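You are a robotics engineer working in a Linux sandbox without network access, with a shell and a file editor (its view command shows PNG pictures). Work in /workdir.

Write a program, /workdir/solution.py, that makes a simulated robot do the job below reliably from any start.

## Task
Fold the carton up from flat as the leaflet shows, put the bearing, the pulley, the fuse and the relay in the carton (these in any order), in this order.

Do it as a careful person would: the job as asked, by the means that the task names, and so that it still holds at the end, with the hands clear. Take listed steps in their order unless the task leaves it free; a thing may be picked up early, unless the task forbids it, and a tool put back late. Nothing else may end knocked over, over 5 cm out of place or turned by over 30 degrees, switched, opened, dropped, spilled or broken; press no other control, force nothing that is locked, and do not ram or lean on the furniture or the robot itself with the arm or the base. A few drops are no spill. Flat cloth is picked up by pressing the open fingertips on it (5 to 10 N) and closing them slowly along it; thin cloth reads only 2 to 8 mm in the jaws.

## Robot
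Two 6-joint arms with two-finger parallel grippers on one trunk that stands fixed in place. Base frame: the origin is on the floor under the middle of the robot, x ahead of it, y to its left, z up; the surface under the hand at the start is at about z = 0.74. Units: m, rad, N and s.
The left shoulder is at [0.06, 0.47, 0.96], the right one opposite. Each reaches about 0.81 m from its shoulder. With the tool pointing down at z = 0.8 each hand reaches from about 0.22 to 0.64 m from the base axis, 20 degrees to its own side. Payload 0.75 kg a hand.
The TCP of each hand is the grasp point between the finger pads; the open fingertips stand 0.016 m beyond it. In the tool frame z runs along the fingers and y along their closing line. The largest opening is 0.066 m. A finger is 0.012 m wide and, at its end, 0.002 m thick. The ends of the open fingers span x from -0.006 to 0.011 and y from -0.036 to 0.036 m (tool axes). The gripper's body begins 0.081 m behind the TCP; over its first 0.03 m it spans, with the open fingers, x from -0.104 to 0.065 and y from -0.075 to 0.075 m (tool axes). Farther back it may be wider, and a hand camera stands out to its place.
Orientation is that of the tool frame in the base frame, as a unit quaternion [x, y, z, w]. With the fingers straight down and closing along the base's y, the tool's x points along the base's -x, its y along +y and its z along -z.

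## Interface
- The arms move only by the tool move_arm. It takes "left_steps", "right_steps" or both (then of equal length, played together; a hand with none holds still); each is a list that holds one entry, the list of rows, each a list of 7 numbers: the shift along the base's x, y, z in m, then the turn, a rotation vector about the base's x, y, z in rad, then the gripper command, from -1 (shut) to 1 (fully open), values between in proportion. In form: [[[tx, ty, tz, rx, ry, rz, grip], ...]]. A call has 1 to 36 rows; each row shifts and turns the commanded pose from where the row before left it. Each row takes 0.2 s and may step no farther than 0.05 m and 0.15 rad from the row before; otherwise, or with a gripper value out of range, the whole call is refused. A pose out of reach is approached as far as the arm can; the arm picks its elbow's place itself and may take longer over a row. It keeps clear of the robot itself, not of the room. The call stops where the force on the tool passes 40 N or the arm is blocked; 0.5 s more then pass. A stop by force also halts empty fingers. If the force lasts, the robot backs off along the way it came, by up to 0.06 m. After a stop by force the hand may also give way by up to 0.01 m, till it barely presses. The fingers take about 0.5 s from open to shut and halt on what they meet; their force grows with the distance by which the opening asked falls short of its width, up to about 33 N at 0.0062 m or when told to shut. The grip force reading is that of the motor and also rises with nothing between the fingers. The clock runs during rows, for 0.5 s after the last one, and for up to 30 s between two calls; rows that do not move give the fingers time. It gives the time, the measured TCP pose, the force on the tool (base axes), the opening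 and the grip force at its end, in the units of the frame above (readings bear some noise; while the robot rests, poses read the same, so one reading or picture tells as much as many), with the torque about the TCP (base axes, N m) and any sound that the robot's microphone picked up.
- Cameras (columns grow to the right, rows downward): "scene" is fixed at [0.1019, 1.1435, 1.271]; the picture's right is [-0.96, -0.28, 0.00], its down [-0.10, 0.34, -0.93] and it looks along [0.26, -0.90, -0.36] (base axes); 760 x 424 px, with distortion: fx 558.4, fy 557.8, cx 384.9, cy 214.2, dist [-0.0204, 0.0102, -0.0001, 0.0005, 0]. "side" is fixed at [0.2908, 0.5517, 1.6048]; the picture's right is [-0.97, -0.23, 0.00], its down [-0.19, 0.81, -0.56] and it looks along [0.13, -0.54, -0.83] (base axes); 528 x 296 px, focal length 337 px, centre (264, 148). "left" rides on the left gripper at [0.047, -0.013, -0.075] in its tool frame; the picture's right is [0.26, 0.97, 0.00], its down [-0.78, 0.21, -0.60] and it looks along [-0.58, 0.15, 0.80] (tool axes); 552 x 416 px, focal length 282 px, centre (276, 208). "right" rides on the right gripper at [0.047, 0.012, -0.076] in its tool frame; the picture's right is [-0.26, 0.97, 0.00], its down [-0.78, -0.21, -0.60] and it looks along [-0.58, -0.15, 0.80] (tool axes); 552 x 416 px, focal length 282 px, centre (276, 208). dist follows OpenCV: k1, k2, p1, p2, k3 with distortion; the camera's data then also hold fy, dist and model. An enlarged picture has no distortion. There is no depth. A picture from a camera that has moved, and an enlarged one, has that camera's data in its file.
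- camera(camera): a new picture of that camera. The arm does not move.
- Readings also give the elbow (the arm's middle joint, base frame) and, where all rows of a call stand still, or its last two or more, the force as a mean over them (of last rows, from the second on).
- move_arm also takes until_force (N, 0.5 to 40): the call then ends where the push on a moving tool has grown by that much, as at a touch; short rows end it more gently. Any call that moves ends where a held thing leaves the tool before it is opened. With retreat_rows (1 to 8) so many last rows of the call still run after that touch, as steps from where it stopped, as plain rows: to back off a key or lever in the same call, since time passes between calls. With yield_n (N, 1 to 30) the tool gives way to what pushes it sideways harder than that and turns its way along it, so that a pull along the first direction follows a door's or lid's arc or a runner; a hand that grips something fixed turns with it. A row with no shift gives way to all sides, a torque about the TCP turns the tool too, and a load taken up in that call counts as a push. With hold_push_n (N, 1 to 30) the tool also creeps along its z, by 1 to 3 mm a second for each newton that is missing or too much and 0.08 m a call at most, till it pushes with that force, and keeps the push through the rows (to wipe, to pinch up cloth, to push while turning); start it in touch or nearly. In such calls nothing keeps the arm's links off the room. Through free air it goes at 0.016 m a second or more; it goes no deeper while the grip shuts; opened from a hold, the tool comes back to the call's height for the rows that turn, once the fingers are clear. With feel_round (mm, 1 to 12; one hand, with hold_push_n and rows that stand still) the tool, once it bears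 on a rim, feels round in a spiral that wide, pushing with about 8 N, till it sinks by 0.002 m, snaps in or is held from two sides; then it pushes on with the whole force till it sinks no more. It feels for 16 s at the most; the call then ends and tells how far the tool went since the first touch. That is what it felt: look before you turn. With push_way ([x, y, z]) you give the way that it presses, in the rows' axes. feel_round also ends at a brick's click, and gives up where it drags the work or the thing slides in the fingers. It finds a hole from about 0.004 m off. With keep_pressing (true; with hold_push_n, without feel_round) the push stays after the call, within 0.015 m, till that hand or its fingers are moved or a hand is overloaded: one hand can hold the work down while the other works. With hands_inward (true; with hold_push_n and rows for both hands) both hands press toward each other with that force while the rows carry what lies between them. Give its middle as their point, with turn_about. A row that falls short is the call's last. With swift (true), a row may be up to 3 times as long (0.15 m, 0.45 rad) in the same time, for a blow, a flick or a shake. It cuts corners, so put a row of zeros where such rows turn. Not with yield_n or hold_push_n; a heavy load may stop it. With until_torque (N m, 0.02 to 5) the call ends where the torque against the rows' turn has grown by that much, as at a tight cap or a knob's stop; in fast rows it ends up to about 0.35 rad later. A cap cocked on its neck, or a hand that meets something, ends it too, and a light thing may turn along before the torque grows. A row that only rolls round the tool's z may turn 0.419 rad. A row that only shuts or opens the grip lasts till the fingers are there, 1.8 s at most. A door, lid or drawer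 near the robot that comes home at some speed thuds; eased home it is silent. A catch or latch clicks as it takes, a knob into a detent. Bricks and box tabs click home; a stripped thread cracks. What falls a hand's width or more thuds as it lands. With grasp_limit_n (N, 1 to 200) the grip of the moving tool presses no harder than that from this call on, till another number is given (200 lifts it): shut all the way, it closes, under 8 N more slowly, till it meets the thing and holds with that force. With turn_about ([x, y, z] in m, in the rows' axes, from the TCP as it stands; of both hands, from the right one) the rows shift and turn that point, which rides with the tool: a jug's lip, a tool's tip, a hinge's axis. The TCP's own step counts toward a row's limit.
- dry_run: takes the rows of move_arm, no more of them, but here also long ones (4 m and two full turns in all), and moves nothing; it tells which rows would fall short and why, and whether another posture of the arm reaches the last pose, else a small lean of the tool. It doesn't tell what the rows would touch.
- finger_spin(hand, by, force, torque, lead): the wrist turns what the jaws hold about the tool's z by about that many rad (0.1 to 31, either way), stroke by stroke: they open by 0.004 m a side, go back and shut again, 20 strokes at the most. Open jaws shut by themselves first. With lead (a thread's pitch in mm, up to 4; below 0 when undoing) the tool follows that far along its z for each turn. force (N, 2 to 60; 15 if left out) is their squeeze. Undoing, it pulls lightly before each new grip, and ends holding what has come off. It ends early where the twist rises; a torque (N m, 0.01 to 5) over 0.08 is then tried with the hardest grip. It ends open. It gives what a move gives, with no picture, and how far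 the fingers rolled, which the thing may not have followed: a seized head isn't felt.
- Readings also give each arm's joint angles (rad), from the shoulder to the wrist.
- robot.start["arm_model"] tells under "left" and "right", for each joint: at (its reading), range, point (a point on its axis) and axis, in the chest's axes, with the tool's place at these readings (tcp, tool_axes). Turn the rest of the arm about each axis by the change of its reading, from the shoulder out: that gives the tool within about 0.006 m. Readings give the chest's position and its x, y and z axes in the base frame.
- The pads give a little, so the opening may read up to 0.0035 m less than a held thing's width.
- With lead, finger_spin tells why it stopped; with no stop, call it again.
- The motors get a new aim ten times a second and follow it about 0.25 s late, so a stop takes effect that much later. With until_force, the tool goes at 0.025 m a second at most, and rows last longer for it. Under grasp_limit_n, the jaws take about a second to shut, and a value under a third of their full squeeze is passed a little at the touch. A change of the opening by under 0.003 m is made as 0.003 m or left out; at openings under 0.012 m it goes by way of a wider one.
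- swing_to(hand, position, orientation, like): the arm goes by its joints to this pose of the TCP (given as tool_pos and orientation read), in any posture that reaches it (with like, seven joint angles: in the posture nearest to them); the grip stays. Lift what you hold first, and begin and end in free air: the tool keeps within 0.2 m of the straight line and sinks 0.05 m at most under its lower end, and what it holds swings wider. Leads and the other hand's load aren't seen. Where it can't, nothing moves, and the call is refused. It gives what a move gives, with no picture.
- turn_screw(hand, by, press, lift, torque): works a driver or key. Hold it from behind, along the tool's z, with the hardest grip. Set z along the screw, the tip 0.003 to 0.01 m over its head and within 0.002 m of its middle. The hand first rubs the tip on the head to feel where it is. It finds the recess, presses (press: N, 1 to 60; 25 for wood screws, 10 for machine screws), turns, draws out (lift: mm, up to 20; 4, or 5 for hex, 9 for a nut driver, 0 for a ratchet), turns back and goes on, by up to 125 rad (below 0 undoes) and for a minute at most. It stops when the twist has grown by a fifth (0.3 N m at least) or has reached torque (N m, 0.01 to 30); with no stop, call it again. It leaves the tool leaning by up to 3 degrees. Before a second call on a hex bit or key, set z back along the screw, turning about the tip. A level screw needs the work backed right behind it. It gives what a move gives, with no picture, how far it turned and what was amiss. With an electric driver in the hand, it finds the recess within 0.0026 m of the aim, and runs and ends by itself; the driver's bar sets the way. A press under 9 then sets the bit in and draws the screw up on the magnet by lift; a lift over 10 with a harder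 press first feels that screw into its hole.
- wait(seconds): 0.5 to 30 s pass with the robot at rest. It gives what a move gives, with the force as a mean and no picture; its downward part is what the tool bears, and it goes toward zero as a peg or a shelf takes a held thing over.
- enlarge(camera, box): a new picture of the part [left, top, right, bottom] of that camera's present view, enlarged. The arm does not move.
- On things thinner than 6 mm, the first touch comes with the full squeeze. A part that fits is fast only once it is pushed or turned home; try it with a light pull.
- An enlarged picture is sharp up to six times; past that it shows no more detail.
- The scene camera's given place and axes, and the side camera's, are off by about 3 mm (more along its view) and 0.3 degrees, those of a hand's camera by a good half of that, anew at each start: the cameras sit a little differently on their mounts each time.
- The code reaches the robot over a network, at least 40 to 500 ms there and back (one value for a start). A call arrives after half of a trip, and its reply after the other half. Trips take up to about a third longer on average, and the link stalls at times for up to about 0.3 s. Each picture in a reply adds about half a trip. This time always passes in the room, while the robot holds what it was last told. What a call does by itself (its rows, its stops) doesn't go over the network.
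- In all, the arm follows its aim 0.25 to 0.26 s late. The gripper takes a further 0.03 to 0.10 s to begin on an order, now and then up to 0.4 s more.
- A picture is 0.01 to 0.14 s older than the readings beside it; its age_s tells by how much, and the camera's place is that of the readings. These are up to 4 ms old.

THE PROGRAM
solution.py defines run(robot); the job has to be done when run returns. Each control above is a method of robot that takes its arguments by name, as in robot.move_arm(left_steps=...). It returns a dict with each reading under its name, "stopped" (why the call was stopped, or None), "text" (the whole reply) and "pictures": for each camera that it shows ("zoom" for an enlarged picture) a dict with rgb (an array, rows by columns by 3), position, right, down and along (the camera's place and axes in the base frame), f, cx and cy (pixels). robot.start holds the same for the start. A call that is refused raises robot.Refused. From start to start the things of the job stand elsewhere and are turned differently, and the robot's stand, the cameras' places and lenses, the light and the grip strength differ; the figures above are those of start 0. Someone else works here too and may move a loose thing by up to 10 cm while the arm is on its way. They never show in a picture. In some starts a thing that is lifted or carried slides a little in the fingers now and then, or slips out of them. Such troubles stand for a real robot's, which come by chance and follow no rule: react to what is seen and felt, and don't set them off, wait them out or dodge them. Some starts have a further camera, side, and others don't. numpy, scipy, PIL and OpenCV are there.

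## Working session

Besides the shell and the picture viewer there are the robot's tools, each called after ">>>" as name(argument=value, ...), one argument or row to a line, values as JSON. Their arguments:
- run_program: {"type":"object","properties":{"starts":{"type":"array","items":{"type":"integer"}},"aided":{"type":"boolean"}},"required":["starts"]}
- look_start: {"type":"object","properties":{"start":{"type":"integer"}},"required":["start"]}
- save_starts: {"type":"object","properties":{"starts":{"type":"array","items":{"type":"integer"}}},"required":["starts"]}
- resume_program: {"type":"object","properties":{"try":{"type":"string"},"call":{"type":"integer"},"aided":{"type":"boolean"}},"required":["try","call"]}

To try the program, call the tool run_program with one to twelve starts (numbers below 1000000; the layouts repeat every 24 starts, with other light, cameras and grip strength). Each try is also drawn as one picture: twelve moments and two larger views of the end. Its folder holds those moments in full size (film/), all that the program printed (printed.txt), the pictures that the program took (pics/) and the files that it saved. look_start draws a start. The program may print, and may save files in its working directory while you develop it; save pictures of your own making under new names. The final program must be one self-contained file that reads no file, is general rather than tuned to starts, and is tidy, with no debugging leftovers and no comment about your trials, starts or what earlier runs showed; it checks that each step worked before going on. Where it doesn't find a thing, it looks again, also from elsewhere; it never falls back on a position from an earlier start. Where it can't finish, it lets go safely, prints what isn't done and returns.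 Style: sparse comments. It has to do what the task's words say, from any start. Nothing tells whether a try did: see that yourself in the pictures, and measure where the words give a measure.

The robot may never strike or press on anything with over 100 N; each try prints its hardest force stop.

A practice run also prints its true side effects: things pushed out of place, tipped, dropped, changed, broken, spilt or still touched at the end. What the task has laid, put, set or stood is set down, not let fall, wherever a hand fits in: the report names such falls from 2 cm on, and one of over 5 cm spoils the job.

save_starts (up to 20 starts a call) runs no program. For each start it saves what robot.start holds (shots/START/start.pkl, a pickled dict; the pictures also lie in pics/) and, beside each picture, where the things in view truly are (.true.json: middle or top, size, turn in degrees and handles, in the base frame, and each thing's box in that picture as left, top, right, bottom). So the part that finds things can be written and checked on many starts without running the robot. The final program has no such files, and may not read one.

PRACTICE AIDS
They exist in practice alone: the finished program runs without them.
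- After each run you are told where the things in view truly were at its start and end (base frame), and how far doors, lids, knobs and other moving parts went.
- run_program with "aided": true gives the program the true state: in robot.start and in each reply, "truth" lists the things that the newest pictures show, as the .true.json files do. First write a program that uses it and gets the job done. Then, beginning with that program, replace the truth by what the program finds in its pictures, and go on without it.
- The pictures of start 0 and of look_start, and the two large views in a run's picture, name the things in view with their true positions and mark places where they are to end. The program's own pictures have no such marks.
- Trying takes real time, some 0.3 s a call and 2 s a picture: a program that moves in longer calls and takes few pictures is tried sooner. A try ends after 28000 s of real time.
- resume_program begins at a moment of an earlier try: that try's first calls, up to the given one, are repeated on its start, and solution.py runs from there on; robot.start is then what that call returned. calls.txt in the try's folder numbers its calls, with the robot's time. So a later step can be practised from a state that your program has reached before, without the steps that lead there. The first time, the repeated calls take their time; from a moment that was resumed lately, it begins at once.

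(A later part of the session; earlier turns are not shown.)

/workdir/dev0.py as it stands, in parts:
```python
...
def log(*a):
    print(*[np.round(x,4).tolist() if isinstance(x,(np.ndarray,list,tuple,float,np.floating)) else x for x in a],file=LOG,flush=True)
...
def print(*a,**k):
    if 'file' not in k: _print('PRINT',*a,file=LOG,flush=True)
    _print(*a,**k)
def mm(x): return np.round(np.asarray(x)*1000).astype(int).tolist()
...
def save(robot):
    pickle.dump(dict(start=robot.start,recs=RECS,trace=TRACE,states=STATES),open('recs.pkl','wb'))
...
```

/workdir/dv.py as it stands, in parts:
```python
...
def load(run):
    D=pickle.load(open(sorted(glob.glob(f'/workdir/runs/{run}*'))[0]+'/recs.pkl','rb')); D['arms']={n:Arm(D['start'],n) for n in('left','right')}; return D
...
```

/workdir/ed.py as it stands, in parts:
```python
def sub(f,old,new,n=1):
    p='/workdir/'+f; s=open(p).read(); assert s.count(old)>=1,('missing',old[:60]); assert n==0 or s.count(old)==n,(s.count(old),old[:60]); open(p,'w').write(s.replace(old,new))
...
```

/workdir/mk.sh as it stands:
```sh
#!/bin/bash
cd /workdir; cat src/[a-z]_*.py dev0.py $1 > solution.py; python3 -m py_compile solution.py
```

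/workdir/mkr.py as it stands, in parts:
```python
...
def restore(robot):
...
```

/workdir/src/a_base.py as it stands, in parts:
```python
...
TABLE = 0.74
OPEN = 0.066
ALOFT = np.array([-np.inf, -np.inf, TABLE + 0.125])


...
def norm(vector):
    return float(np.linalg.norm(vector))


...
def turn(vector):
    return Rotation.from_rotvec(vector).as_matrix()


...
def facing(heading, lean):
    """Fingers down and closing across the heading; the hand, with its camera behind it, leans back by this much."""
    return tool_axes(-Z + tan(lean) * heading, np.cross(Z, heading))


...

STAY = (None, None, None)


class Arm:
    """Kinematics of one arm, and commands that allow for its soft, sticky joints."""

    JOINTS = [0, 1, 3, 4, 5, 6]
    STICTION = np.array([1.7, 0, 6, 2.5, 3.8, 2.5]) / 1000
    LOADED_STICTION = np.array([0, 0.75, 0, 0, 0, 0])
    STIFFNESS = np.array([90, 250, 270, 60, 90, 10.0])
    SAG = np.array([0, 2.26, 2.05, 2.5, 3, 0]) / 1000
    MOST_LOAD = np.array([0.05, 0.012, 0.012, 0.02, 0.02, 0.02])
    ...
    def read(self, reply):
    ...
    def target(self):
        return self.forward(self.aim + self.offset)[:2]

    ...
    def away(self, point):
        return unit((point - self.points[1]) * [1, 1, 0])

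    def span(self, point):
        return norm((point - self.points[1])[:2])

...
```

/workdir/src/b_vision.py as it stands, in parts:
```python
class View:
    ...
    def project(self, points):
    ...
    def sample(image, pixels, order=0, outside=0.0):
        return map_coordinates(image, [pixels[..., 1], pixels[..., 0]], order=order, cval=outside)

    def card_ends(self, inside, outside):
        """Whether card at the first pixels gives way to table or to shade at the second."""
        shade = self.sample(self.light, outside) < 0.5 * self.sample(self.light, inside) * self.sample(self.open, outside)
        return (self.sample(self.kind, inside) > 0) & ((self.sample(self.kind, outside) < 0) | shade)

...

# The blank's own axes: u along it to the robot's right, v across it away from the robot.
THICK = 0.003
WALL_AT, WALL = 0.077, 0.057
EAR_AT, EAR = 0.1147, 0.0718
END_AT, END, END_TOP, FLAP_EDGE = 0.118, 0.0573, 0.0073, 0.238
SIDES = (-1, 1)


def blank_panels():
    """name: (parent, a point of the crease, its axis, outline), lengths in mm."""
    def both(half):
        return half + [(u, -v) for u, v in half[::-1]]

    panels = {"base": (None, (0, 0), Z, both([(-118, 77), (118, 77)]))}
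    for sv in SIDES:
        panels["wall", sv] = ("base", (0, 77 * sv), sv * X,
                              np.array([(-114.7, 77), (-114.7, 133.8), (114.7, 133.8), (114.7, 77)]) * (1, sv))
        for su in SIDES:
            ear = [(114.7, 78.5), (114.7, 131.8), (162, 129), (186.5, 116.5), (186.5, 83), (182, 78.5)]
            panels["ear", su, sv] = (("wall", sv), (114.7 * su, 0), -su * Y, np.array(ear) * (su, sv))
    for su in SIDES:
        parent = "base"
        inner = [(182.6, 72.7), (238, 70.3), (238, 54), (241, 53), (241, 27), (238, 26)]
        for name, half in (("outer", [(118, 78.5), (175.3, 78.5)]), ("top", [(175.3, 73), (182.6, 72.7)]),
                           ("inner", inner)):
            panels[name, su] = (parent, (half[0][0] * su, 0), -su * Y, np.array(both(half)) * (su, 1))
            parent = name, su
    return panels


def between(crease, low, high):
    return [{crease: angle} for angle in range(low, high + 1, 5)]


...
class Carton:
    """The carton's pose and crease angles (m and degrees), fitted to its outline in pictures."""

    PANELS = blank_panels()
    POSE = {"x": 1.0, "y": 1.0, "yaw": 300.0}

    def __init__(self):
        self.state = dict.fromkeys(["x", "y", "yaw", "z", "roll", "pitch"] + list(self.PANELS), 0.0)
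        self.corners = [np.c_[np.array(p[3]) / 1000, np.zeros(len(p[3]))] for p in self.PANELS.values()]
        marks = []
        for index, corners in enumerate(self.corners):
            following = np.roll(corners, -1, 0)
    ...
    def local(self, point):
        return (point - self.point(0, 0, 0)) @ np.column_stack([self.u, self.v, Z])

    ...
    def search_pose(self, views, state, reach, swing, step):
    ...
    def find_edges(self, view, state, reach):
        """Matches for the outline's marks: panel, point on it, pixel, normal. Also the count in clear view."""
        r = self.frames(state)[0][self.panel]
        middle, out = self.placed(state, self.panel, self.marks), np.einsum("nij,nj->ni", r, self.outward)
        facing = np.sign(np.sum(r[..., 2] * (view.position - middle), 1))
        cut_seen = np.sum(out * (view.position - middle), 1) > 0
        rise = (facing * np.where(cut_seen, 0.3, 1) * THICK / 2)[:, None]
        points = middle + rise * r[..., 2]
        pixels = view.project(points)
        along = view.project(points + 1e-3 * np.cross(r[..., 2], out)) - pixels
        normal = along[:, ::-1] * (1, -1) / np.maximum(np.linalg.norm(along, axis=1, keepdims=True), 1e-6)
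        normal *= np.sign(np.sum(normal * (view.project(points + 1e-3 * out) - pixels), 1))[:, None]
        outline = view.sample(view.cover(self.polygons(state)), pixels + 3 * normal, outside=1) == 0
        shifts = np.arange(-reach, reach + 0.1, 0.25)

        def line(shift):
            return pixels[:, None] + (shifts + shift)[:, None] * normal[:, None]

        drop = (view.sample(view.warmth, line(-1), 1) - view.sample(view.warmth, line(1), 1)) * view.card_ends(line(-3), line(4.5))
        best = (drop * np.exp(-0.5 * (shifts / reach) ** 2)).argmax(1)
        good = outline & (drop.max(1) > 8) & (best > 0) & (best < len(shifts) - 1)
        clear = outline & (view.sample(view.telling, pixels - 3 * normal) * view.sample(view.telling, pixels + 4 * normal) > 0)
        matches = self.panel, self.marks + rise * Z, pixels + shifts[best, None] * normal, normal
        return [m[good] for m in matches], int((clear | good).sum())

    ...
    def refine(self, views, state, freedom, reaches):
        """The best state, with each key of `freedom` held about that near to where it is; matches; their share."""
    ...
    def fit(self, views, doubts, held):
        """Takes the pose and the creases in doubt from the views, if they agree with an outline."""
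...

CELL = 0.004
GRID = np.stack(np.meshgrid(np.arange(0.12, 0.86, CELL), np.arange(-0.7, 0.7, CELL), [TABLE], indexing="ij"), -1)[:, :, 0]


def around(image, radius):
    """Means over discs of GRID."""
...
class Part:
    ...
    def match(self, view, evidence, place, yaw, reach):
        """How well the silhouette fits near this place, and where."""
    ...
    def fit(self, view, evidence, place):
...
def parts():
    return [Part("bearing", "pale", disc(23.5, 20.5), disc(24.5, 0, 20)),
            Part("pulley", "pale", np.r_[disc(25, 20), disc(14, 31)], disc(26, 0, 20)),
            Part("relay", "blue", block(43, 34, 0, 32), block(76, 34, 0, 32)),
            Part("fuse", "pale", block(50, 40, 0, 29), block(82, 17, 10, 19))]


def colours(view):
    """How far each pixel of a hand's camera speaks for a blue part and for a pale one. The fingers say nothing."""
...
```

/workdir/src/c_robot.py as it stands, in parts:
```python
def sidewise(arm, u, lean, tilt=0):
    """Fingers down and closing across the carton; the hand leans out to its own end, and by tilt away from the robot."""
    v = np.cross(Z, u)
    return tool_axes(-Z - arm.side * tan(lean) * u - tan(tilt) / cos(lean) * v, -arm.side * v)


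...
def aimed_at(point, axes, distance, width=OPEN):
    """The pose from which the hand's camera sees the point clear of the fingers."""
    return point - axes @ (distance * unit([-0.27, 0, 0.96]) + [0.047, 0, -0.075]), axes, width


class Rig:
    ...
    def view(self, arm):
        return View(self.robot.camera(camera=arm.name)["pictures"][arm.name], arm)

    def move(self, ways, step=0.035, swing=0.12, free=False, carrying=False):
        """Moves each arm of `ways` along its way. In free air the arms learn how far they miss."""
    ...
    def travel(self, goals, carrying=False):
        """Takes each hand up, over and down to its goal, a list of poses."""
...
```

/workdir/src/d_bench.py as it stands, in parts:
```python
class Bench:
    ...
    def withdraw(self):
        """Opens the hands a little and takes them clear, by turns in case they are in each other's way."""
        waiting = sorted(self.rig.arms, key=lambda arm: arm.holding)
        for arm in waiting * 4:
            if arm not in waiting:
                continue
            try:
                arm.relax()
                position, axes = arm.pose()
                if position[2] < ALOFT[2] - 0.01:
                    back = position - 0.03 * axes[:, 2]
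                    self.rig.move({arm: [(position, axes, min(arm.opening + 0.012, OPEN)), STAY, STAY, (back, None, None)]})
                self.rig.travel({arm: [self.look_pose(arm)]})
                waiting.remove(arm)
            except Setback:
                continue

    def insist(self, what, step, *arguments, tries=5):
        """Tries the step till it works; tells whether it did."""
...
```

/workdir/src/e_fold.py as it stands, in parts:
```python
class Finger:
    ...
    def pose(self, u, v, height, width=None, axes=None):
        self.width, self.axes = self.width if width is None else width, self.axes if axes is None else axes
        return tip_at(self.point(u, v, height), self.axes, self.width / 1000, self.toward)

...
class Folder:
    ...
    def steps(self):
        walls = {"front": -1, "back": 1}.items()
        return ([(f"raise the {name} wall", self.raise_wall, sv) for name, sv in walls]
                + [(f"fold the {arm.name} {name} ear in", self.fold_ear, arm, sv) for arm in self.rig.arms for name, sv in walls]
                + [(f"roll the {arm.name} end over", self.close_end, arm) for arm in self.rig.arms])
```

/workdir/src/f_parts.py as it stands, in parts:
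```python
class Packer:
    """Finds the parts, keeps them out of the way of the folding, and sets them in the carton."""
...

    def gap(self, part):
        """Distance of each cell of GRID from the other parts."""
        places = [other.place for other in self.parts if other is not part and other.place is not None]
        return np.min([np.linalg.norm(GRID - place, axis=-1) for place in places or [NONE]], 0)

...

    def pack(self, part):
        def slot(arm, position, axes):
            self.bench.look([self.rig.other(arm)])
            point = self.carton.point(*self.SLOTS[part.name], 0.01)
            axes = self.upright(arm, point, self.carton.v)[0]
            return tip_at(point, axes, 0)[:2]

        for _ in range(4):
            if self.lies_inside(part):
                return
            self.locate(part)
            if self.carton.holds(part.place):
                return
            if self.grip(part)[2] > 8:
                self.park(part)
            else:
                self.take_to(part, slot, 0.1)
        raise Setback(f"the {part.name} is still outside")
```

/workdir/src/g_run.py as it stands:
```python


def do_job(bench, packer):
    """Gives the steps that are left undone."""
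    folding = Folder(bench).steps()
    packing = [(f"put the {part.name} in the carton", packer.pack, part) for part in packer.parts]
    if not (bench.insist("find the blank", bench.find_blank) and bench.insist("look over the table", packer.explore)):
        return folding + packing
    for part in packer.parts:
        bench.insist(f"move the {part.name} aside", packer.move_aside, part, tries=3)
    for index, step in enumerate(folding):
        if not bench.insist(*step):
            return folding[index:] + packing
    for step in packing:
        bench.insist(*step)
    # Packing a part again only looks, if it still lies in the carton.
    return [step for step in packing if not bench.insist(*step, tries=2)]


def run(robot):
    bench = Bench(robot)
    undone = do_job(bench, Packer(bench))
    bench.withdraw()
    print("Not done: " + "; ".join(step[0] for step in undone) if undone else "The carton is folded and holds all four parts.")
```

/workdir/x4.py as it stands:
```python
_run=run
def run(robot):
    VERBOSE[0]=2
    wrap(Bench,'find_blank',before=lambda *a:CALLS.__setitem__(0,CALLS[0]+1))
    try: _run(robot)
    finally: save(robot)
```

View /workdir/runs/063_start22/film.png

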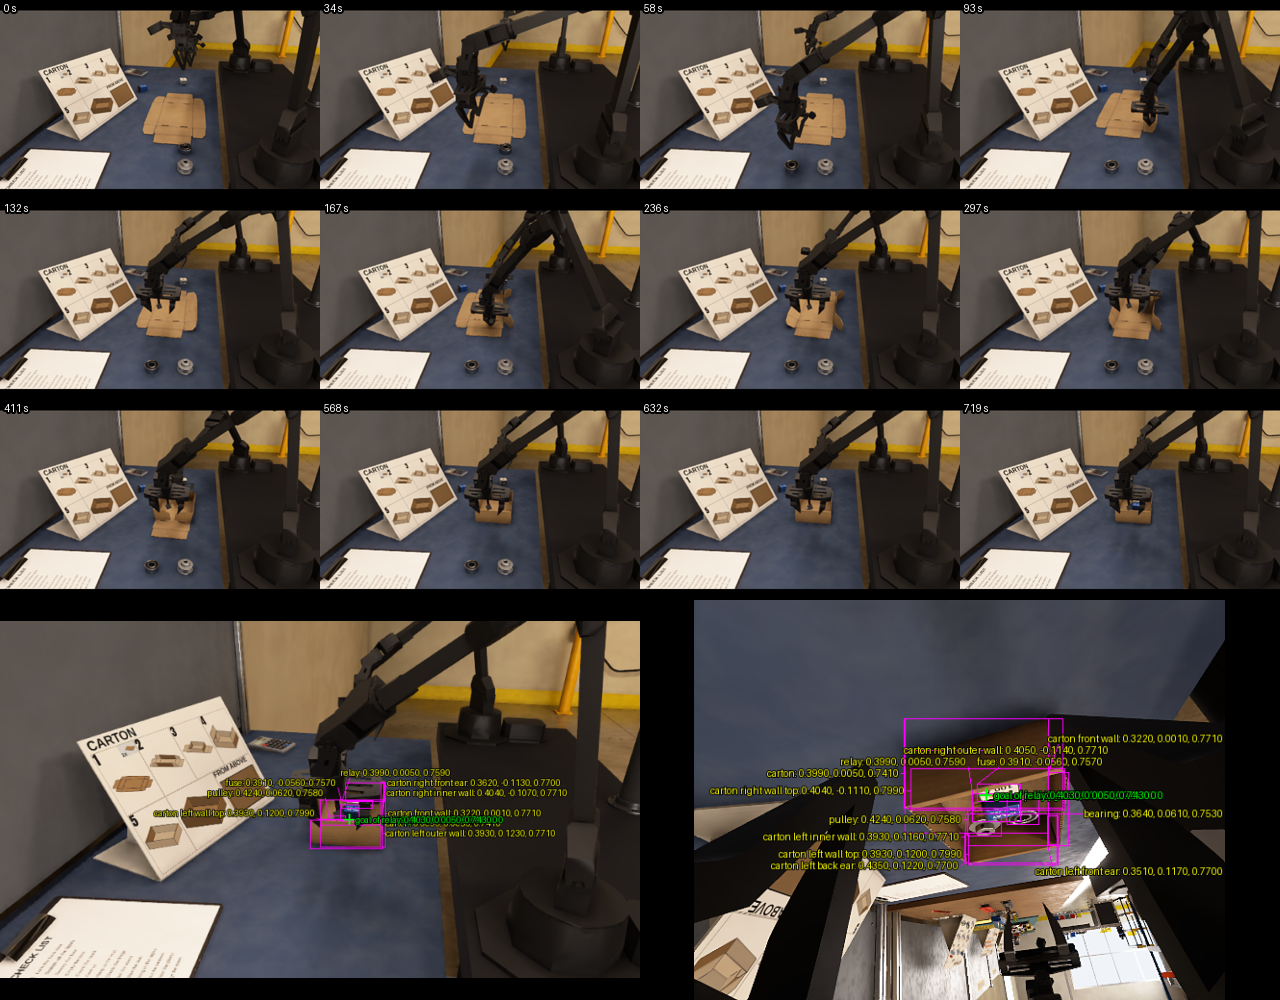

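```bash
cd /workdir; grep -n -B2 -A4 "left the tool\|jaws missed\|slipped out" runs/05[2-9]*/log.txt runs/06*/log.txt | grep -v "^--" | grep -v "^\S*-    \[" | sed 's/runs.//; s/.log.txt//' | cut -c1-190 | head -90
```

```text
052_start0-22-== 59 move the fuse aside
052_start0-23-61 confirm fuse [262, -356] 30 | [265, -358, 754] 30
052_start0:24:PRINT Trying to move the fuse aside: the jaws missed the fuse.
052_start0-25-72 confirm fuse [241, -401] 45 | [244, -403, 754] 45
052_start0-26-== 72 raise the front wall
052_start0-27-75 look lr [375, 28] 12.5 z0.3 q0.98 n377 fw=0 rfe=-0 lfe=-1 | c=[379, 28] 13 
052_start0-28-75 look lr [375, 28] 12.5 z0.3 q0.98 n377 | c=[379, 28] 13 
052_start0:155:STOP 273 stopped in row 2 (left hand): the held thing left the tool; the commanded pose is now the measured one
052_start0-157-    rock [112, 20] lean 7 w9.1 [8, -5, 1] liw=112 lwt=68 rfe=79
052_start0-158-  TXT 276 heard: click, click
052_start0-159-    rock [112, 18] lean -5 w8.7 [-10, 15, 10] liw=100 lwt=80
052_start3:156:STOP 268 stopped in row 2 (left hand): the held thing left the tool; the commanded pose is now the measured one
052_start3-158-    rock [111, 18] lean 7 w10.7 [4, 0, 1] liw=108 lwt=70
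052_start3-159-    rock [110, 16] lean -3 w15.0 [-7, 11, 4] liw=109 rfe=79
052_start3-160-    rock [111, 17] lean 7 w9.4 [9, -6, -4] liw=112 lwt=68 rbe=79
052_start5:166:STOP 280 stopped in row 2 (left hand): the held thing left the tool; the commanded pose is now the measured one
052_start5-168-    rock [114, 16] lean 7 w9.0 [9, -4, -1] bw=84 fw=84 liw=120 low=90 lwt=60 rbe=79
052_start5-169-    rock [115, 15] lean -5 w8.6 [-9, 14, 10] liw=119 lwt=61
052_start5-170-    rock [115, 15] lean -8 w10.1 [-12, 18, 8] liw=118
052_start5-175-    rock [103, 17] lean 1 w33.0 [10, -10, -5] lbe=89 lfe=89 liw=107 low=88 lwt=47
052_start5-176-289 roll_end left  | 
052_start5:177:STOP 290 stopped in row 1 (left hand): the held thing left the tool; the commanded pose is now the measured one
052_start5-178-PRINT Trying to roll the left end over: the carton is not where it was looked for.
052_start5-179-298 look lr [388, -10] -3.5 z0.7 q0.70 n212 low=95 lwt=77 liw=99 | c=[388, -17] -4 bw=84 fw=84 lbe=83 lfe=83 liw=68 low=51 lwt=34 rbe=79 rfe=79
052_start5-180-298 look lr [388, -10] -3.5 z0.7 q0.70 n211 | c=[388, -17] -4 
052_start5-181-  press r z6.2 F[-6, -8, 17] r0.46
055_start0-10-== 25 move the bearing aside
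055_start0-11-27 confirm bearing [430, 333] 0 | [432, 333, 750] 131
055_start0:12:PRINT Trying to move the bearing aside: the jaws missed the bearing.
055_start0-13-35 confirm bearing NO [430, 333] | [480, 406, 750] 136
055_start0-14-44 survey r0.94[45, -30] p0.93[64, 18] b0.91[48, 41] f0.90[26, -36] b0.85[47, 41] r0.63[45, -30]
055_start0-15-46 confirm bearing [478, 405] 0 | [480, 406, 750] 136
055_start0-16-== 46 move the pulley aside
055_start3-218-== 343 put the pulley in the carton
055_start3-219-345 confirm pulley [497, 420] 0 | [498, 424, 755] 174
055_start3:220:PRINT Trying to put the pulley in the carton: the jaws missed the pulley.
055_start3-221-355 confirm pulley [516, 478] 0 | [517, 482, 755] 173
055_start3-222-358 pick pulley tip [516, 479, 7] lean 0 w48.4 [3, 0, 5]
055_start3-223-360 look r [402, -2] -2.5 z-0.2 q0.92 n305 | c=[406, -2] -2 
055_start3-224-366 down [436, 51, 10] local [-54, 32] w48.1 [-6, 6, 14]
055_start3-228-376 pick relay tip [532, -438, 6] lean 0 w33.0 [-1, 0, 4]
055_start3-229-378 look l [404, -2] -2.0 z-0.1 q0.95 n287 | c=[407, -1] -2 
055_start3:230:STOP 380 stopped in row 7 (right hand): the held thing left the tool; the commanded pose is now the measured one
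055_start3:231:PRINT Trying to put the relay in the carton: stopped in row 7 (right hand): the held thing left the tool.
055_start3-232-387 confirm relay [445, -310] 30 | [457, -307, 757] 31 tilt90
055_start3-233-390 pick relay tip [444, -313, 5] lean 0 w30.9 [1, -1, 6]
055_start3-234-392 look l [404, -2] -2.0 z-0.1 q0.94 n287 | c=[407, -1] -2 
055_start3-235-398 down [400, -8, 7] local [6, -4] w30.9 [-6, -9, 14]
055_start5-320-499 pick fuse tip [495, -425, 7] lean 0 w39.4 [1, -1, 6]
055_start5-321-501 look l [403, -3] 0.0 z0.5 q0.91 n245 | c=[405, -11] 0 
055_start5:322:STOP 502 stopped in row 4 (right hand): the held thing left the tool; the commanded pose is now the measured one
055_start5:323:PRINT Trying to put the fuse in the carton: stopped in row 4 (right hand): the held thing left the tool.
055_start5-324-507 confirm fuse [498, -431] 165 | [487, -437, 754] 165
055_start5-325-510 pick fuse tip [498, -431, 6] lean 0 w39.4 [0, 0, 5]
055_start5-326-512 look l [403, -4] 0.2 z0.5 q0.93 n244 | c=[405, -11] 0 
055_start5-327-518 down [397, -61, 10] local [57, -6] w39.4 [-4, -4, 13]
058_start1-13-29 confirm pulley [464, 317] 0 | [471, 318, 755] 171
058_start1-14-32 pick pulley tip [465, 317, 7] lean 0 w47.9 [6, -2, 8]
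058_start1:15:STOP 33 stopped in row 3 (left hand): the held thing left the tool; the commanded pose is now the measured one
058_start1:16:PRINT Trying to move the pulley aside: stopped in row 3 (left hand): the held thing left the tool.
058_start1-17-38 confirm pulley [462, 322] 0 | [470, 323, 755] 175
058_start1-18-41 pick pulley tip [461, 323, 6] lean 0 w47.5 [0, -1, 9]
058_start1-19-48 down [453, 422, 6] local [-426, -71] w47.5 [-1, 0, 13]
058_start1-20-52 confirm pulley [455, 421] 0 | [462, 422, 755] 175
058_start1-238-== 361 put the pulley in the carton
058_start1-239-363 confirm pulley [455, 421] 0 | [462, 422, 755] 175
058_start1:240:PRINT Trying to put the pulley in the carton: the jaws missed the pulley.
058_start1-241-373 confirm pulley [428, 329] 0 | [436, 330, 755] 174
058_start1-242-376 pick pulley tip [429, 330, 6] lean 0 w47.3 [2, -1, 6]
058_start1-243-378 look r [412, -1] 0.5 z-0.1 q0.90 n251 | c=[419, -4] 1 
058_start1-244-384 down [443, 56, 9] local [-56, 31] w47.3 [-5, 6, 13]
058_start10:185:STOP 298 stopped in row 2 (left hand): the held thing left the tool; the commanded pose is now the measured one
058_start10-187-    rock [113, 12] lean 7 w9.2 [13, -10, -10] fw=85 lbe=90 lfe=90 liw=113 low=90 lwt=67
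058_start10-188-    rock [114, 11] lean -5 w8.5 [-8, 11, 2] liw=102 lwt=79
058_start10-189-  TXT 302 heard: click, click
058_start10-260-423 pick fuse tip [386, -428, 5] lean 0 w39.4 [1, 0, 8]
058_start10-261-425 look l [414, 6] 2.4 z-0.2 q0.93 n290 | c=[417, 10] 2 
058_start10:262:STOP 426 stopped in row 4 (right hand): the held thing left the tool; the commanded pose is now the measured one
058_start10:263:PRINT Trying to put the fuse in the carton: stopped in row 4 (right hand): the held thing left the tool.
058_start10-264-431 confirm fuse [387, -418] 3 | [388, -415, 754] 3
058_start10-265-434 pick fuse tip [388, -417, 7] lean 0 w39.4 [4, 1, 8]
058_start10-266-436 look l [414, 7] 2.6 z-0.2 q0.93 n293 | c=[417, 10] 2 
058_start10-267-442 down [412, -52, 11] local [58, -4] w39.4 [1, 2, 16]
058_start2-219-338 pick bearing tip [482, 427, 5] lean 0 w46.4 [0, 0, 5]
058_start2-220-340 look r [394, -5] 2.8 z0.2 q0.94 n204 | c=[398, -9] 3 
058_start2:221:STOP 342 stopped in row 5 (left hand): the held thing left the tool; the commanded pose is now the measured one
058_start2:222:PRINT Trying to put the bearing in the carton: stopped in row 5 (left hand): the held thing left the tool.
058_start2-223-349 confirm bearing [453, 316] 0 | [455, 314, 750] 152
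058_start2-224-352 pick bearing tip [455, 319, 9] lean 0 w46.1 [-3, 1, 5]
058_start2-225-354 look r [394, -6] 2.9 z0.3 q0.91 n204 | c=[398, -9] 3 
```

```bash
cd /workdir; python3 - <<'EOF'
import glob,re,os
for d in sorted(glob.glob('runs/05[2458]*')+glob.glob('runs/06[13]*')):
    last=None; out=[]; since=[]
    for l in open(d+'/log.txt'):
        m=re.search(r'^(\d+) look .*\| c=\[(-?\d+), (-?\d+)\] (-?\d+)',l)
        if m:
            n,x,y,a=map(int,m.groups())
            if last and max(abs(x-last[0]),abs(y-last[1]))>14 and not any(re.match(r'  press l.* r z',s) for s in since):
                out.append(f"{n}:({x-last[0]},{y-last[1]},{a-last[2]})"+'/'.join(s.split()[1] for s in since if re.match(r'\d+ [a-z]+_|STOP',s))[:30])
            last=x,y,a; since=[]
        else: since.append(l)
    print(os.path.basename(d),*out)
EOF
python3 - <<'EOF'
import re,glob
s=''.join(open(f).read() for f in sorted(glob.glob('/workdir/src/[a-z]_*.py')))
import ast,collections
t=ast.parse(s); names=collections.Counter(re.findall(r'[A-Za-z_]\w*',s))
defs=[n.name for n in ast.walk(t) if isinstance(n,(ast.FunctionDef,ast.ClassDef))]+[n.id for n in ast.walk(t) if isinstance(n,ast.Name) and isinstance(n.ctx,ast.Store)]+[n.attr for n in ast.walk(t) if isinstance(n,ast.Attribute) and isinstance(n.ctx,ast.Store)]
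print([d for d in set(defs) if names[d]<2]); print(sum(len(l)>120 for l in s.split('\n')), max(map(len,s.split('\n'))))
EOF
python3 -m pyflakes --version 2>&1 | head -1
```

```text
052_start0 332:(4,15,2)roll_end
052_start15
052_start19
052_start21
052_start3
052_start5 111:(3,20,-1)pull_wall
054_start19
055_start0
055_start15
055_start21
055_start3 121:(2,19,0)pull_wall
055_start5
055_start8
058_start1
058_start10 184:(-22,0,5)177
058_start2 118:(19,-12,-2)pull_wall 178:(-15,-6,1)pull_wall
058_start6
058_start7
058_start9
061_start11
061_start12
061_start13 240:(26,-17,-9)push_wall/fold_ear/push_wall/f
061_start14
061_start16
061_start6
063_start17
063_start18
063_start20
063_start22 177:(-29,-5,8)170
063_start23
063_start4
['WALL_AT', 'WALL', 'END', 'END_TOP', 'run', 'END_AT', 'FLAP_EDGE', 'EAR', '__getitem__', 'EAR_AT']
28 140
python3.13: No module named pyflakes
```

```bash
cd /workdir; mkdir -p old/v63; cp src/* old/v63/; awk 'length>120{print FILENAME":"FNR": "$0}' src/[a-z]_*.py
```

```text
src/b_vision.py:34:             cv2.fillConvexPoly(mask, cv2.convexHull(np.int32(self.project(position + corners * (1, side, 1) @ axes.T))), 1)
src/b_vision.py:70:         shade = self.sample(self.light, outside) < 0.5 * self.sample(self.light, inside) * self.sample(self.open, outside)
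src/b_vision.py:122:     shapes = [(outer, bend - max(bend - 60, 0) / 2, max(bend - 60, 0) / 2) for outer in range(0, 67, 6) for bend in range(0, 151, 6)]
src/b_vision.py:228:         drop = (view.sample(view.warmth, line(-1), 1) - view.sample(view.warmth, line(1), 1)) * view.card_ends(line(-3), line(4.5))
src/b_vision.py:231:         clear = outline & (view.sample(view.telling, pixels - 3 * normal) * view.sample(view.telling, pixels + 4 * normal) > 0)
src/b_vision.py:273:                     state = self.refine(views, self.search_pose(views, state, reach, swing, 0.01), self.POSE, (16, 8, 5))[0]
src/b_vision.py:290: GRID = np.stack(np.meshgrid(np.arange(0.12, 0.86, CELL), np.arange(-0.7, 0.7, CELL), [TABLE], indexing="ij"), -1)[:, :, 0]
src/b_vision.py:316:             cv2.fillConvexPoly(layer, cv2.convexHull(np.int32(np.clip(pixels - centre + half, -999, 999) * 16)), 1, shift=4)
src/b_vision.py:329:             best = max((self.match(view, evidence, best[1], best[2] + t, reach) for t in ([0] if self.round else turns)),
src/b_vision.py:346:     blue = np.where(dark, 0.2, np.interp(view.chroma, [-0.14, -0.07, 0.08, 0.12, 0.3, 0.38], [1, -1, -1, 0.2, 0.2, -0.7]))
src/b_vision.py:350:     return {"blue": np.float32(cv2.morphologyEx(blue, cv2.MORPH_CLOSE, np.ones((7, 7))) * clear), "pale": np.float32(pale * clear)}
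src/c_robot.py:4:     """Fingers down and closing across the carton; the hand leans out to its own end, and by tilt away from the robot."""
src/c_robot.py:93:         """Lowers the hands to these poses and pushes down until the force reads this much; that stays on as their load."""
src/c_robot.py:118:         shown = [view.project(middle + view.axes @ d[:3] + spokes @ turn(view.axes @ d[3:]).T) for d in 1e-5 * np.eye(7, 6, -1)]
src/c_robot.py:120:         self.weight = np.linalg.inv(np.linalg.cholesky(np.linalg.inv(slope @ slope.T) + np.diag([7e-4] * 3 + [2e-3] * 3) ** 2))
src/d_bench.py:31:                     self.rig.move({arm: [(position, axes, min(arm.opening + 0.012, OPEN)), STAY, STAY, (back, None, None)]})
src/d_bench.py:53:         carton.state = carton.refine([scene], carton.search_pose([scene], state, 0.024, 8, 0.008), carton.POSE, (5, 3, 2))[0]
src/d_bench.py:62:                 state, (matches,), share = carton.refine([view], state, {**carton.POSE, "z": 0.02, "roll": 5, "pitch": 5},
src/e_fold.py:93:             rig.move({arm: [(way[-1][0] + 1.4 * (way[-1][0] - arm.pose()[0]) * [1, 1, 0], None, None)] for arm, way in ways.items()}, 0.004)
src/e_fold.py:128:         turns = [turn(np.radians(sv * a) * self.carton.u) for a in [*range(5, most + 1, 5), *np.linspace(most, 0.6 * (most - 14), 4)]]
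src/e_fold.py:155:             return u, sv * (77 + out), up + 4.5, 45, sidewise(arm, self.carton.u, 33, sv * np.interp(angle, [80, 130], [8, 15]))
src/e_fold.py:181:                 self.repeat(lambda: self.lift_ear(rig.right, sv), rig.right, between(ear, 0, 45), lambda: carton[ear] >= 11,
src/e_fold.py:309:             self.repeat(lambda: self.lift_flap(arm), arm, shapes, lambda: carton[outer] + carton[top] + carton[inner] > 11,
src/e_fold.py:327:                 + [(f"fold the {arm.name} {name} ear in", self.fold_ear, arm, sv) for arm in self.rig.arms for name, sv in walls]
src/f_parts.py:7:     SIGHTS = [(0.3, 0.36), (0.44, 0.44), (0.58, 0.3)], [(0.22, 0.3), (0.4, 0.22), (0.36, 0.56), (0.56, 0.5), (0.68, 0.28)]
src/f_parts.py:17:         self.rig.travel({arm: [aimed_at(point, facing(arm.away(point), np.interp(arm.span(point), [0.4, 0.7], [0, 32])), distance)]
src/f_parts.py:154:             top = view.sample(colours(view)[part.colour], view.project(GRID + (part.body[:, 2].max() - 0.002) * Z)) > 0.3
src/g_run.py:24:     print("Not done: " + "; ".join(step[0] for step in undone) if undone else "The carton is folded and holds all four parts.")
```

```bash
cd /workdir; python3 - <<'EOF'
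from ed import *
f='src/b_vision.py'
sub(f,'''            cv2.fillConvexPoly(mask, cv2.convexHull(np.int32(self.project(position + corners * (1, side, 1) @ axes.T))), 1)
''','''            pixels = self.project(position + corners * (1, side, 1) @ axes.T)
            cv2.fillConvexPoly(mask, cv2.convexHull(np.int32(pixels)), 1)
''')
sub(f,'''        shade = self.sample(self.light, outside) < 0.5 * self.sample(self.light, inside) * self.sample(self.open, outside)
''','''        darker = self.sample(self.light, outside) < 0.5 * self.sample(self.light, inside)
        shade = darker & (self.sample(self.open, outside) > 0)
''')
sub(f,'''THICK = 0.003
WALL_AT, WALL = 0.077, 0.057
EAR_AT, EAR = 0.1147, 0.0718
END_AT, END, END_TOP, FLAP_EDGE = 0.118, 0.0573, 0.0073, 0.238
SIDES = (-1, 1)


def blank_panels():
    """name: (parent, a point of the crease, its axis, outline), lengths in mm."""
''','''
def blank_panels():
    """name: (parent, a point of the crease, its axis, outline), in mm along the blank (u) and across it (v)."""
''')
sub(f,'''

# The blank's own axes: u along it to the robot's right, v across it away from the robot.
''','\n')
sub(f,'''    shapes = [(outer, bend - max(bend - 60, 0) / 2, max(bend - 60, 0) / 2) for outer in range(0, 67, 6) for bend in range(0, 151, 6)]
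    return [dict(zip([("outer", side), ("top", side), ("inner", side)], shape)) for shape in shapes + [(90, 85, 95)]]
''','''    curls = [(bend - max(bend - 60, 0) / 2, max(bend - 60, 0) / 2) for bend in range(0, 151, 6)]
    shapes = [(outer, *curl) for outer in range(0, 67, 6) for curl in curls] + [(90, 85, 95)]
    return [dict(zip([("outer", side), ("top", side), ("inner", side)], shape)) for shape in shapes]
''')
sub(f,'''    """The carton's pose and crease angles (m and degrees), fitted to its outline in pictures."""
''','''    """The carton's pose and crease angles (m and degrees), fitted to its outline in pictures.
    Its u points to the robot's right and its v away from the robot."""
''')
sub(f,'''        drop = (view.sample(view.warmth, line(-1), 1) - view.sample(view.warmth, line(1), 1)) * view.card_ends(line(-3), line(4.5))
''','''        drop = view.sample(view.warmth, line(-1), 1) - view.sample(view.warmth, line(1), 1)
        drop *= view.card_ends(line(-3), line(4.5))
''')
sub(f,'''        clear = outline & (view.sample(view.telling, pixels - 3 * normal) * view.sample(view.telling, pixels + 4 * normal) > 0)
''','''        telling = view.sample(view.telling, pixels - 3 * normal) * view.sample(view.telling, pixels + 4 * normal)
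''')
sub(f,"int((clear | good).sum())","int((outline & (telling > 0) | good).sum())")
sub(f,'''                    state = self.refine(views, self.search_pose(views, state, reach, swing, 0.01), self.POSE, (16, 8, 5))[0]
''','''                    state = self.search_pose(views, state, reach, swing, 0.01)
                    state = self.refine(views, state, self.POSE, (16, 8, 5))[0]
''')
sub(f,'''CELL = 0.004
GRID = np.stack(np.meshgrid(np.arange(0.12, 0.86, CELL), np.arange(-0.7, 0.7, CELL), [TABLE], indexing="ij"), -1)[:, :, 0]


''','')
sub(f,'''            cv2.fillConvexPoly(layer, cv2.convexHull(np.int32(np.clip(pixels - centre + half, -999, 999) * 16)), 1, shift=4)
''','''            corners = np.int32(np.clip(pixels - centre + half, -999, 999) * 16)
            cv2.fillConvexPoly(layer, cv2.convexHull(corners), 1, shift=4)
''')
sub(f,'''            best = max((self.match(view, evidence, best[1], best[2] + t, reach) for t in ([0] if self.round else turns)),
                       key=lambda fit: fit[0])
''','''            fits = [self.match(view, evidence, best[1], best[2] + t, reach) for t in ([0] if self.round else turns)]
            best = max(fits, key=lambda fit: fit[0])
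        # The bearing's dark seal tells it from the pulley.
''')
sub(f,'''    blue = np.where(dark, 0.2, np.interp(view.chroma, [-0.14, -0.07, 0.08, 0.12, 0.3, 0.38], [1, -1, -1, 0.2, 0.2, -0.7]))
''','''    blue = np.interp(view.chroma, [-0.14, -0.07, 0.08, 0.12, 0.3, 0.38], [1, -1, -1, 0.2, 0.2, -0.7])
    blue = cv2.morphologyEx(np.where(dark, 0.2, blue), cv2.MORPH_CLOSE, np.ones((7, 7)))
''')
sub(f,'''np.float32(cv2.morphologyEx(blue, cv2.MORPH_CLOSE, np.ones((7, 7))) * clear)''','np.float32(blue * clear)')
f='src/a_base.py'
sub(f,'''ALOFT = np.array([-np.inf, -np.inf, TABLE + 0.125])
''','''THICK = 0.003
SIDES = (-1, 1)
ALOFT = np.array([-np.inf, -np.inf, TABLE + 0.125])
STAY = (None, None, None)
CELL = 0.004
GRID = np.array([[(x, y, TABLE) for y in np.arange(-0.7, 0.7, CELL)] for x in np.arange(0.12, 0.86, CELL)])
''')
sub(f,'''STAY = (None, None, None)


class Arm''','class Arm')
f='src/c_robot.py'
sub(f,'''the hand leans out to its own end, and by tilt away from the robot."""''','''the hand leans to its own end, and by tilt away from the robot."""''')
sub(f,'''"""Lowers the hands to these poses and pushes down until the force reads this much; that stays on as their load."""''','''"""Lowers the hands to these poses and pushes down till the force reads this much; the push stays on."""''')
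sub(f,'''        shown = [view.project(middle + view.axes @ d[:3] + spokes @ turn(view.axes @ d[3:]).T) for d in 1e-5 * np.eye(7, 6, -1)]
''','''        shown = [view.project(middle + view.axes @ nudge[:3] + spokes @ turn(view.axes @ nudge[3:]).T)
                 for nudge in 1e-5 * np.eye(7, 6, -1)]
''')
sub(f,'''        self.weight = np.linalg.inv(np.linalg.cholesky(np.linalg.inv(slope @ slope.T) + np.diag([7e-4] * 3 + [2e-3] * 3) ** 2))
''','''        covariance = np.linalg.inv(slope @ slope.T) + np.diag([7e-4] * 3 + [2e-3] * 3) ** 2
        self.weight = np.linalg.inv(np.linalg.cholesky(covariance))
''')
f='src/d_bench.py'
sub(f,'''                    back = position - 0.03 * axes[:, 2]
                    self.rig.move({arm: [(position, axes, min(arm.opening + 0.012, OPEN)), STAY, STAY, (back, None, None)]})
''','''                    loose, back = min(arm.opening + 0.012, OPEN), position - 0.03 * axes[:, 2]
                    self.rig.move({arm: [(position, axes, loose), STAY, STAY, (back, None, None)]})
''')
sub(f,'''        carton.state = carton.refine([scene], carton.search_pose([scene], state, 0.024, 8, 0.008), carton.POSE, (5, 3, 2))[0]
''','''        state = carton.search_pose([scene], state, 0.024, 8, 0.008)
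        carton.state = carton.refine([scene], state, carton.POSE, (5, 3, 2))[0]
        freedom = {**carton.POSE, "z": 0.02, "roll": 5, "pitch": 5}
''')
sub(f,'''carton.refine([view], state, {**carton.POSE, "z": 0.02, "roll": 5, "pitch": 5},
                                                         (24, 16, 10, 6, 4, 3))''','''carton.refine([view], state, freedom, (24, 16, 10, 6, 4, 3))''')
f='src/e_fold.py'
sub(f,'''            rig.move({arm: [(way[-1][0] + 1.4 * (way[-1][0] - arm.pose()[0]) * [1, 1, 0], None, None)] for arm, way in ways.items()}, 0.004)
''','''            lags = {arm: (arm.target()[0] - arm.pose()[0]) * [1, 1, 0] for arm in rig.arms}
            rig.move({arm: [(arm.target()[0] + 1.4 * lag, None, None)] for arm, lag in lags.items()}, 0.004)
''')
sub(f,'''        turns = [turn(np.radians(sv * a) * self.carton.u) for a in [*range(5, most + 1, 5), *np.linspace(most, 0.6 * (most - 14), 4)]]
''','''        angles = *range(5, most + 1, 5), *np.linspace(most, 0.6 * (most - 14), 4)
        turns = [turn(np.radians(sv * angle) * self.carton.u) for angle in angles]
''')
sub(f,'''            return u, sv * (77 + out), up + 4.5, 45, sidewise(arm, self.carton.u, 33, sv * np.interp(angle, [80, 130], [8, 15]))
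''','''            tilt = sv * np.interp(angle, [80, 130], [8, 15])
            return u, sv * (77 + out), up + 4.5, 45, sidewise(arm, self.carton.u, 33, tilt)
''')
sub(f,'''rig.right, between(ear, 0, 45), lambda: carton[ear] >= 11,
                            "the ear slips off the finger")''','''rig.right, between(ear, 0, 45),
                            lambda: carton[ear] >= 11, "the ear slips off the finger")''')
sub(f,'''arm, shapes, lambda: carton[outer] + carton[top] + carton[inner] > 11,
                        "the end slips off the finger")''','''arm, shapes,
                        lambda: carton[outer] + carton[top] + carton[inner] > 11, "the end slips off the finger")''')
sub(f,'''        walls = {"front": -1, "back": 1}.items()
''','''        arms, walls = self.rig.arms, {"front": -1, "back": 1}.items()
''')
sub(f,'''self.fold_ear, arm, sv) for arm in self.rig.arms for name, sv in walls]''','''self.fold_ear, arm, sv) for arm in arms for name, sv in walls]''')
sub(f,'''self.close_end, arm) for arm in self.rig.arms])''','''self.close_end, arm) for arm in arms])''')
f='src/f_parts.py'
sub(f,'''    SIGHTS = [(0.3, 0.36), (0.44, 0.44), (0.58, 0.3)], [(0.22, 0.3), (0.4, 0.22), (0.36, 0.56), (0.56, 0.5), (0.68, 0.28)]
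''','''    SIGHTS = ([(0.3, 0.36), (0.44, 0.44), (0.58, 0.3)],
              [(0.22, 0.3), (0.4, 0.22), (0.36, 0.56), (0.56, 0.5), (0.68, 0.28)])
''')
sub(f,'''        self.rig.travel({arm: [aimed_at(point, facing(arm.away(point), np.interp(arm.span(point), [0.4, 0.7], [0, 32])), distance)]
                         for arm, point in points.items()})
''','''        axes = {arm: facing(arm.away(p), np.interp(arm.span(p), [0.4, 0.7], [0, 32])) for arm, p in points.items()}
        self.rig.travel({arm: [aimed_at(points[arm], axes[arm], distance)] for arm in points})
''')
sub(f,'''            top = view.sample(colours(view)[part.colour], view.project(GRID + (part.body[:, 2].max() - 0.002) * Z)) > 0.3
''','''            pixels = view.project(GRID + (part.body[:, 2].max() - 0.002) * Z)
            top = view.sample(colours(view)[part.colour], pixels) > 0.3
''')
sub(f,'''    def gap(self, part):
        """Distance of each cell of GRID from the other parts."""''','''    def gap(self, part, points=GRID):
        """Distance of the points from the other parts."""''')
sub(f,"np.linalg.norm(GRID - place, axis=-1) for place in places","np.linalg.norm(points - place, axis=-1) for place in places")
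sub(f,'''    def pack(self, part):
''','''    def room_for(self, part):
        """The part's own place in the carton or, if another has fallen there, the roomiest one."""
        own = self.carton.point(*self.SLOTS[part.name], 0)
        spots = GRID[(abs(self.carton.local(GRID)[..., :2]) < [0.055, 0.028]).all(-1)]
        return own if self.gap(part, own) > 0.04 else spots[self.gap(part, spots).argmax()]

    def pack(self, part):
''')
sub(f,"point = self.carton.point(*self.SLOTS[part.name], 0.01)","point = self.room_for(part) + 0.01 * Z")
f='src/g_run.py'
sub(f,'''    print("Not done: " + "; ".join(step[0] for step in undone) if undone else "The carton is folded and holds all four parts.")
''','''    if undone:
        print("Not done: " + "; ".join(step[0] for step in undone) + ".")
    else:
        print("The carton is folded and holds all four parts.")
''')
EOF
awk 'length>120{print FILENAME":"FNR": "$0}' src/[a-z]_*.py; sed -n 78,90p src/b_vision.py; python3 h1.py 063_start22 063_start17; ./mk.sh x4.py
```

```text
    def near(self):
        return np.linalg.norm(GRID - self.position, axis=-1) < 0.55

    def cover(self, polygons):
        mask = np.zeros(self.light.shape, np.uint8)
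        for corners in polygons:
            cv2.fillPoly(mask, [np.clip(self.project(corners), -4000, 4000).round().astype(np.int32)], 1)
        return mask


def blank_panels():
    """name: (parent, a point of the crease, its axis, outline), in mm along the blank (u) and across it (v)."""
    def both(half):
063_start22 40 [ 0.5 -2. ] 91/1 q0.76 e4  | 161/1 q0.83 e4  | 177/2 q0.71 e1  | 192/1 q0.90 e2  | 222/1 q0.82 e3  | 304/1 q0.85 e2  | 322/1 q0.89 e3  | 369/1 q0.84 e2  | 399/1 q0.92 e4  | 417/1 q0.94 e3 
063_start17 37 [-2.1 -0. ] 144/1 q0.86 e2  | 183/1 q0.83 e1  | 197/1 q0.79 e2  | 202/1 q0.82 e3  | 253/1 q0.90 e2  | 316/1 q0.86 e3  | 334/1 q0.74 e1 row=57/39 | 348/2 q0.94 e1 row=82/90
```

```bash
cd /workdir; python3 - <<'EOF'
import glob,re,numpy as np,collections
E=collections.defaultdict(list)
for d in sorted(glob.glob('runs/05[58]*')+glob.glob('runs/06[13]*')):
    seen=set()
    for l in open(d+'/log.txt'):
        m=re.search(r'inside (\w+) \[(-?\d+), (-?\d+)\] \| \[(-?\d+), (-?\d+)',l)
        if m and m.group(1) not in seen: seen.add(m.group(1)); a=list(map(int,m.groups()[1:])); E[m.group(1)].append((a[0]-a[2],a[1]-a[3]))
for k,v in E.items(): v=np.array(v); print(k,len(v),v.min(0),v.max(0))
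EOF
```

```text
bearing 22 [-9 -9] [7 4]
pulley 22 [-21  -6] [-3 13]
relay 22 [-15  -5] [14 10]
fuse 22 [-15  -5] [ 9 13]
```

```bash
cd /workdir; grep "^==" runs/063_start4/log.txt | tail -9; cat > y2.py <<'EOF'
def run(robot):
    b,k=restore(robot); VERBOSE[0]=2
    Packer.SLOTS['relay']=(0.05,0.005); Packer.SLOTS['bearing']=(-0.05,0.015)
    try:
        packing = [(f"put the {part.name} in the carton", k.pack, part) for part in k.parts]
        for s in packing: b.insist(*s)
        print([s[0] for s in packing if not b.insist(*s,tries=2)])
        b.withdraw()
    finally: save(robot)
EOF
python3 mkr.py 063_start4 $(grep "^==.*put the bearing" runs/063_start4/log.txt | head -1 | cut -d' ' -f2) y2.py
```

```text
== 273 roll the right end over
== 322 put the bearing in the carton
== 340 put the pulley in the carton
== 357 put the relay in the carton
== 375 put the fuse in the carton
== 393 put the bearing in the carton
== 396 put the pulley in the carton
== 398 put the relay in the carton
== 400 put the fuse in the carton
runs/063_start4
319 574.9 s move_arm
320 576.1 s move_arm
321 577.0 s move_arm
322 578.3 s move_arm
323 580.6 s move_arm
324 584.5 s move_arm
325 584.7 s camera
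```

>>> resume_program(
  try="063_start4",
  call=322,
  aided=true,
)

```text
start 4: the program ran to its end; ended at 719 s after 83 calls; force stops 0; side effects: none; picture: runs/064_start4/film.png
truly, at the start (base frame, m): carton middle [0.412, -0.015, 0.741], turned -88.0 degrees; bearing middle [0.458, 0.274, 0.75], turned 107.0 degrees; carton inside top [0.416, -0.014, 0.743], turned -88.0 degrees; pulley middle [0.488, 0.381, 0.755], turned 166.0 degrees; fuse middle [0.283, -0.354, 0.754], turned 149.0 degrees; relay middle [0.627, -0.362, 0.756], turned 27.0 degrees; carton left front ear middle [0.302, 0.131, 0.741], turned to 0.0 degrees (shut 90.0, open 0.0); carton left outer wall middle [0.407, 0.133, 0.741], turned to 0.0 degrees (shut 90.0, open 0.0); carton left wall top middle [0.405, 0.165, 0.741], turned to 0.0 degrees (shut 90.0, open 0.0); carton left inner wall middle [0.404, 0.197, 0.741], turned to 0.0 degrees (shut 90.0, open 0.0); carton right front ear middle [0.314, -0.168, 0.741], turned to 0.0 degrees (shut 90.0, open 0.0); carton front wall middle [0.307, -0.019, 0.741], turned to 0.0 degrees (shut 90.0, open 0.0); carton right outer wall middle [0.418, -0.162, 0.741], turned to 0.0 degrees (shut 90.0, open 0.0); carton right wall top middle [0.42, -0.194, 0.741], turned to 0.0 degrees (shut 90.0, open 0.0); carton right inner wall middle [0.421, -0.226, 0.741], turned to 0.0 degrees (shut 90.0, open 0.0); carton left back ear middle [0.511, 0.139, 0.741], turned to 0.0 degrees (shut 90.0, open 0.0)
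truly, at the end (base frame, m): carton middle [0.405, 0.008, 0.741], turned -89.0 degrees; bearing middle [0.415, 0.065, 0.753], turned 117.0 degrees; carton inside top [0.409, 0.008, 0.743], turned -89.0 degrees; pulley middle [0.379, -0.049, 0.758], turned 178.0 degrees; fuse middle [0.375, 0.013, 0.757], turned -180.0 degrees; relay middle [0.436, -0.013, 0.759], turned 1.0 degrees; carton left wall top middle [0.402, 0.123, 0.799], turned to 92.2 degrees (shut 90.0, open 0.0); carton right wall top middle [0.407, -0.107, 0.799], turned to 91.2 degrees (shut 90.0, open 0.0); carton left outer wall middle [0.402, 0.127, 0.771], turned to 89.5 degrees (shut 90.0, open 0.0); carton right outer wall middle [0.407, -0.11, 0.771], turned to 89.5 degrees (shut 90.0, open 0.0); carton left inner wall middle [0.402, 0.12, 0.771], turned to 87.1 degrees (shut 90.0, open 0.0); carton left front ear middle [0.36, 0.122, 0.77], turned to 89.6 degrees (shut 90.0, open 0.0); carton left back ear middle [0.444, 0.124, 0.77], turned to 89.6 degrees (shut 90.0, open 0.0); carton right inner wall middle [0.407, -0.103, 0.771], turned to 88.0 degrees (shut 90.0, open 0.0); carton right front ear middle [0.365, -0.108, 0.77], turned to 89.6 degrees (shut 90.0, open 0.0); carton right back ear middle [0.449, -0.106, 0.77], turned to 89.6 degrees (shut 90.0, open 0.0)
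truly, parts that move: carton left front ear turns from 90 (shut) to 0 (open) degrees: 0 at the start, -75.3 to 90.3 on the way, 89.6 at the end; carton left outer wall turns from 90 (shut) to 0 (open) degrees: 0 at the start, -0.1 to 90.5 on the way, 89.5 at the end; carton left wall top turns from 90 (shut) to 0 (open) degrees: 0 at the start, 0 to 99.4 on the way, 92.2 at the end; carton left inner wall turns from 90 (shut) to 0 (open) degrees: 0 at the start, -0.1 to 112 on the way, 87.1 at the end; carton right front ear turns from 90 (shut) to 0 (open) degrees: 0 at the start, -75.3 to 90 on the way, 89.6 at the end; carton front wall turns from 90 (shut) to 0 (open) degrees: 0 at the start, 0 to 160.4 on the way, 89.3 at the end; carton right outer wall turns from 90 (shut) to 0 (open) degrees: 0 at the start, -1.9 to 90.5 on the way, 89.5 at the end; carton right wall top turns from 90 (shut) to 0 (open) degrees: 0 at the start, 0 to 99.8 on the way, 91.2 at the end
[]
```

```bash
cd /workdir; ./mk.sh x4.py
```

```text
(no output)
```

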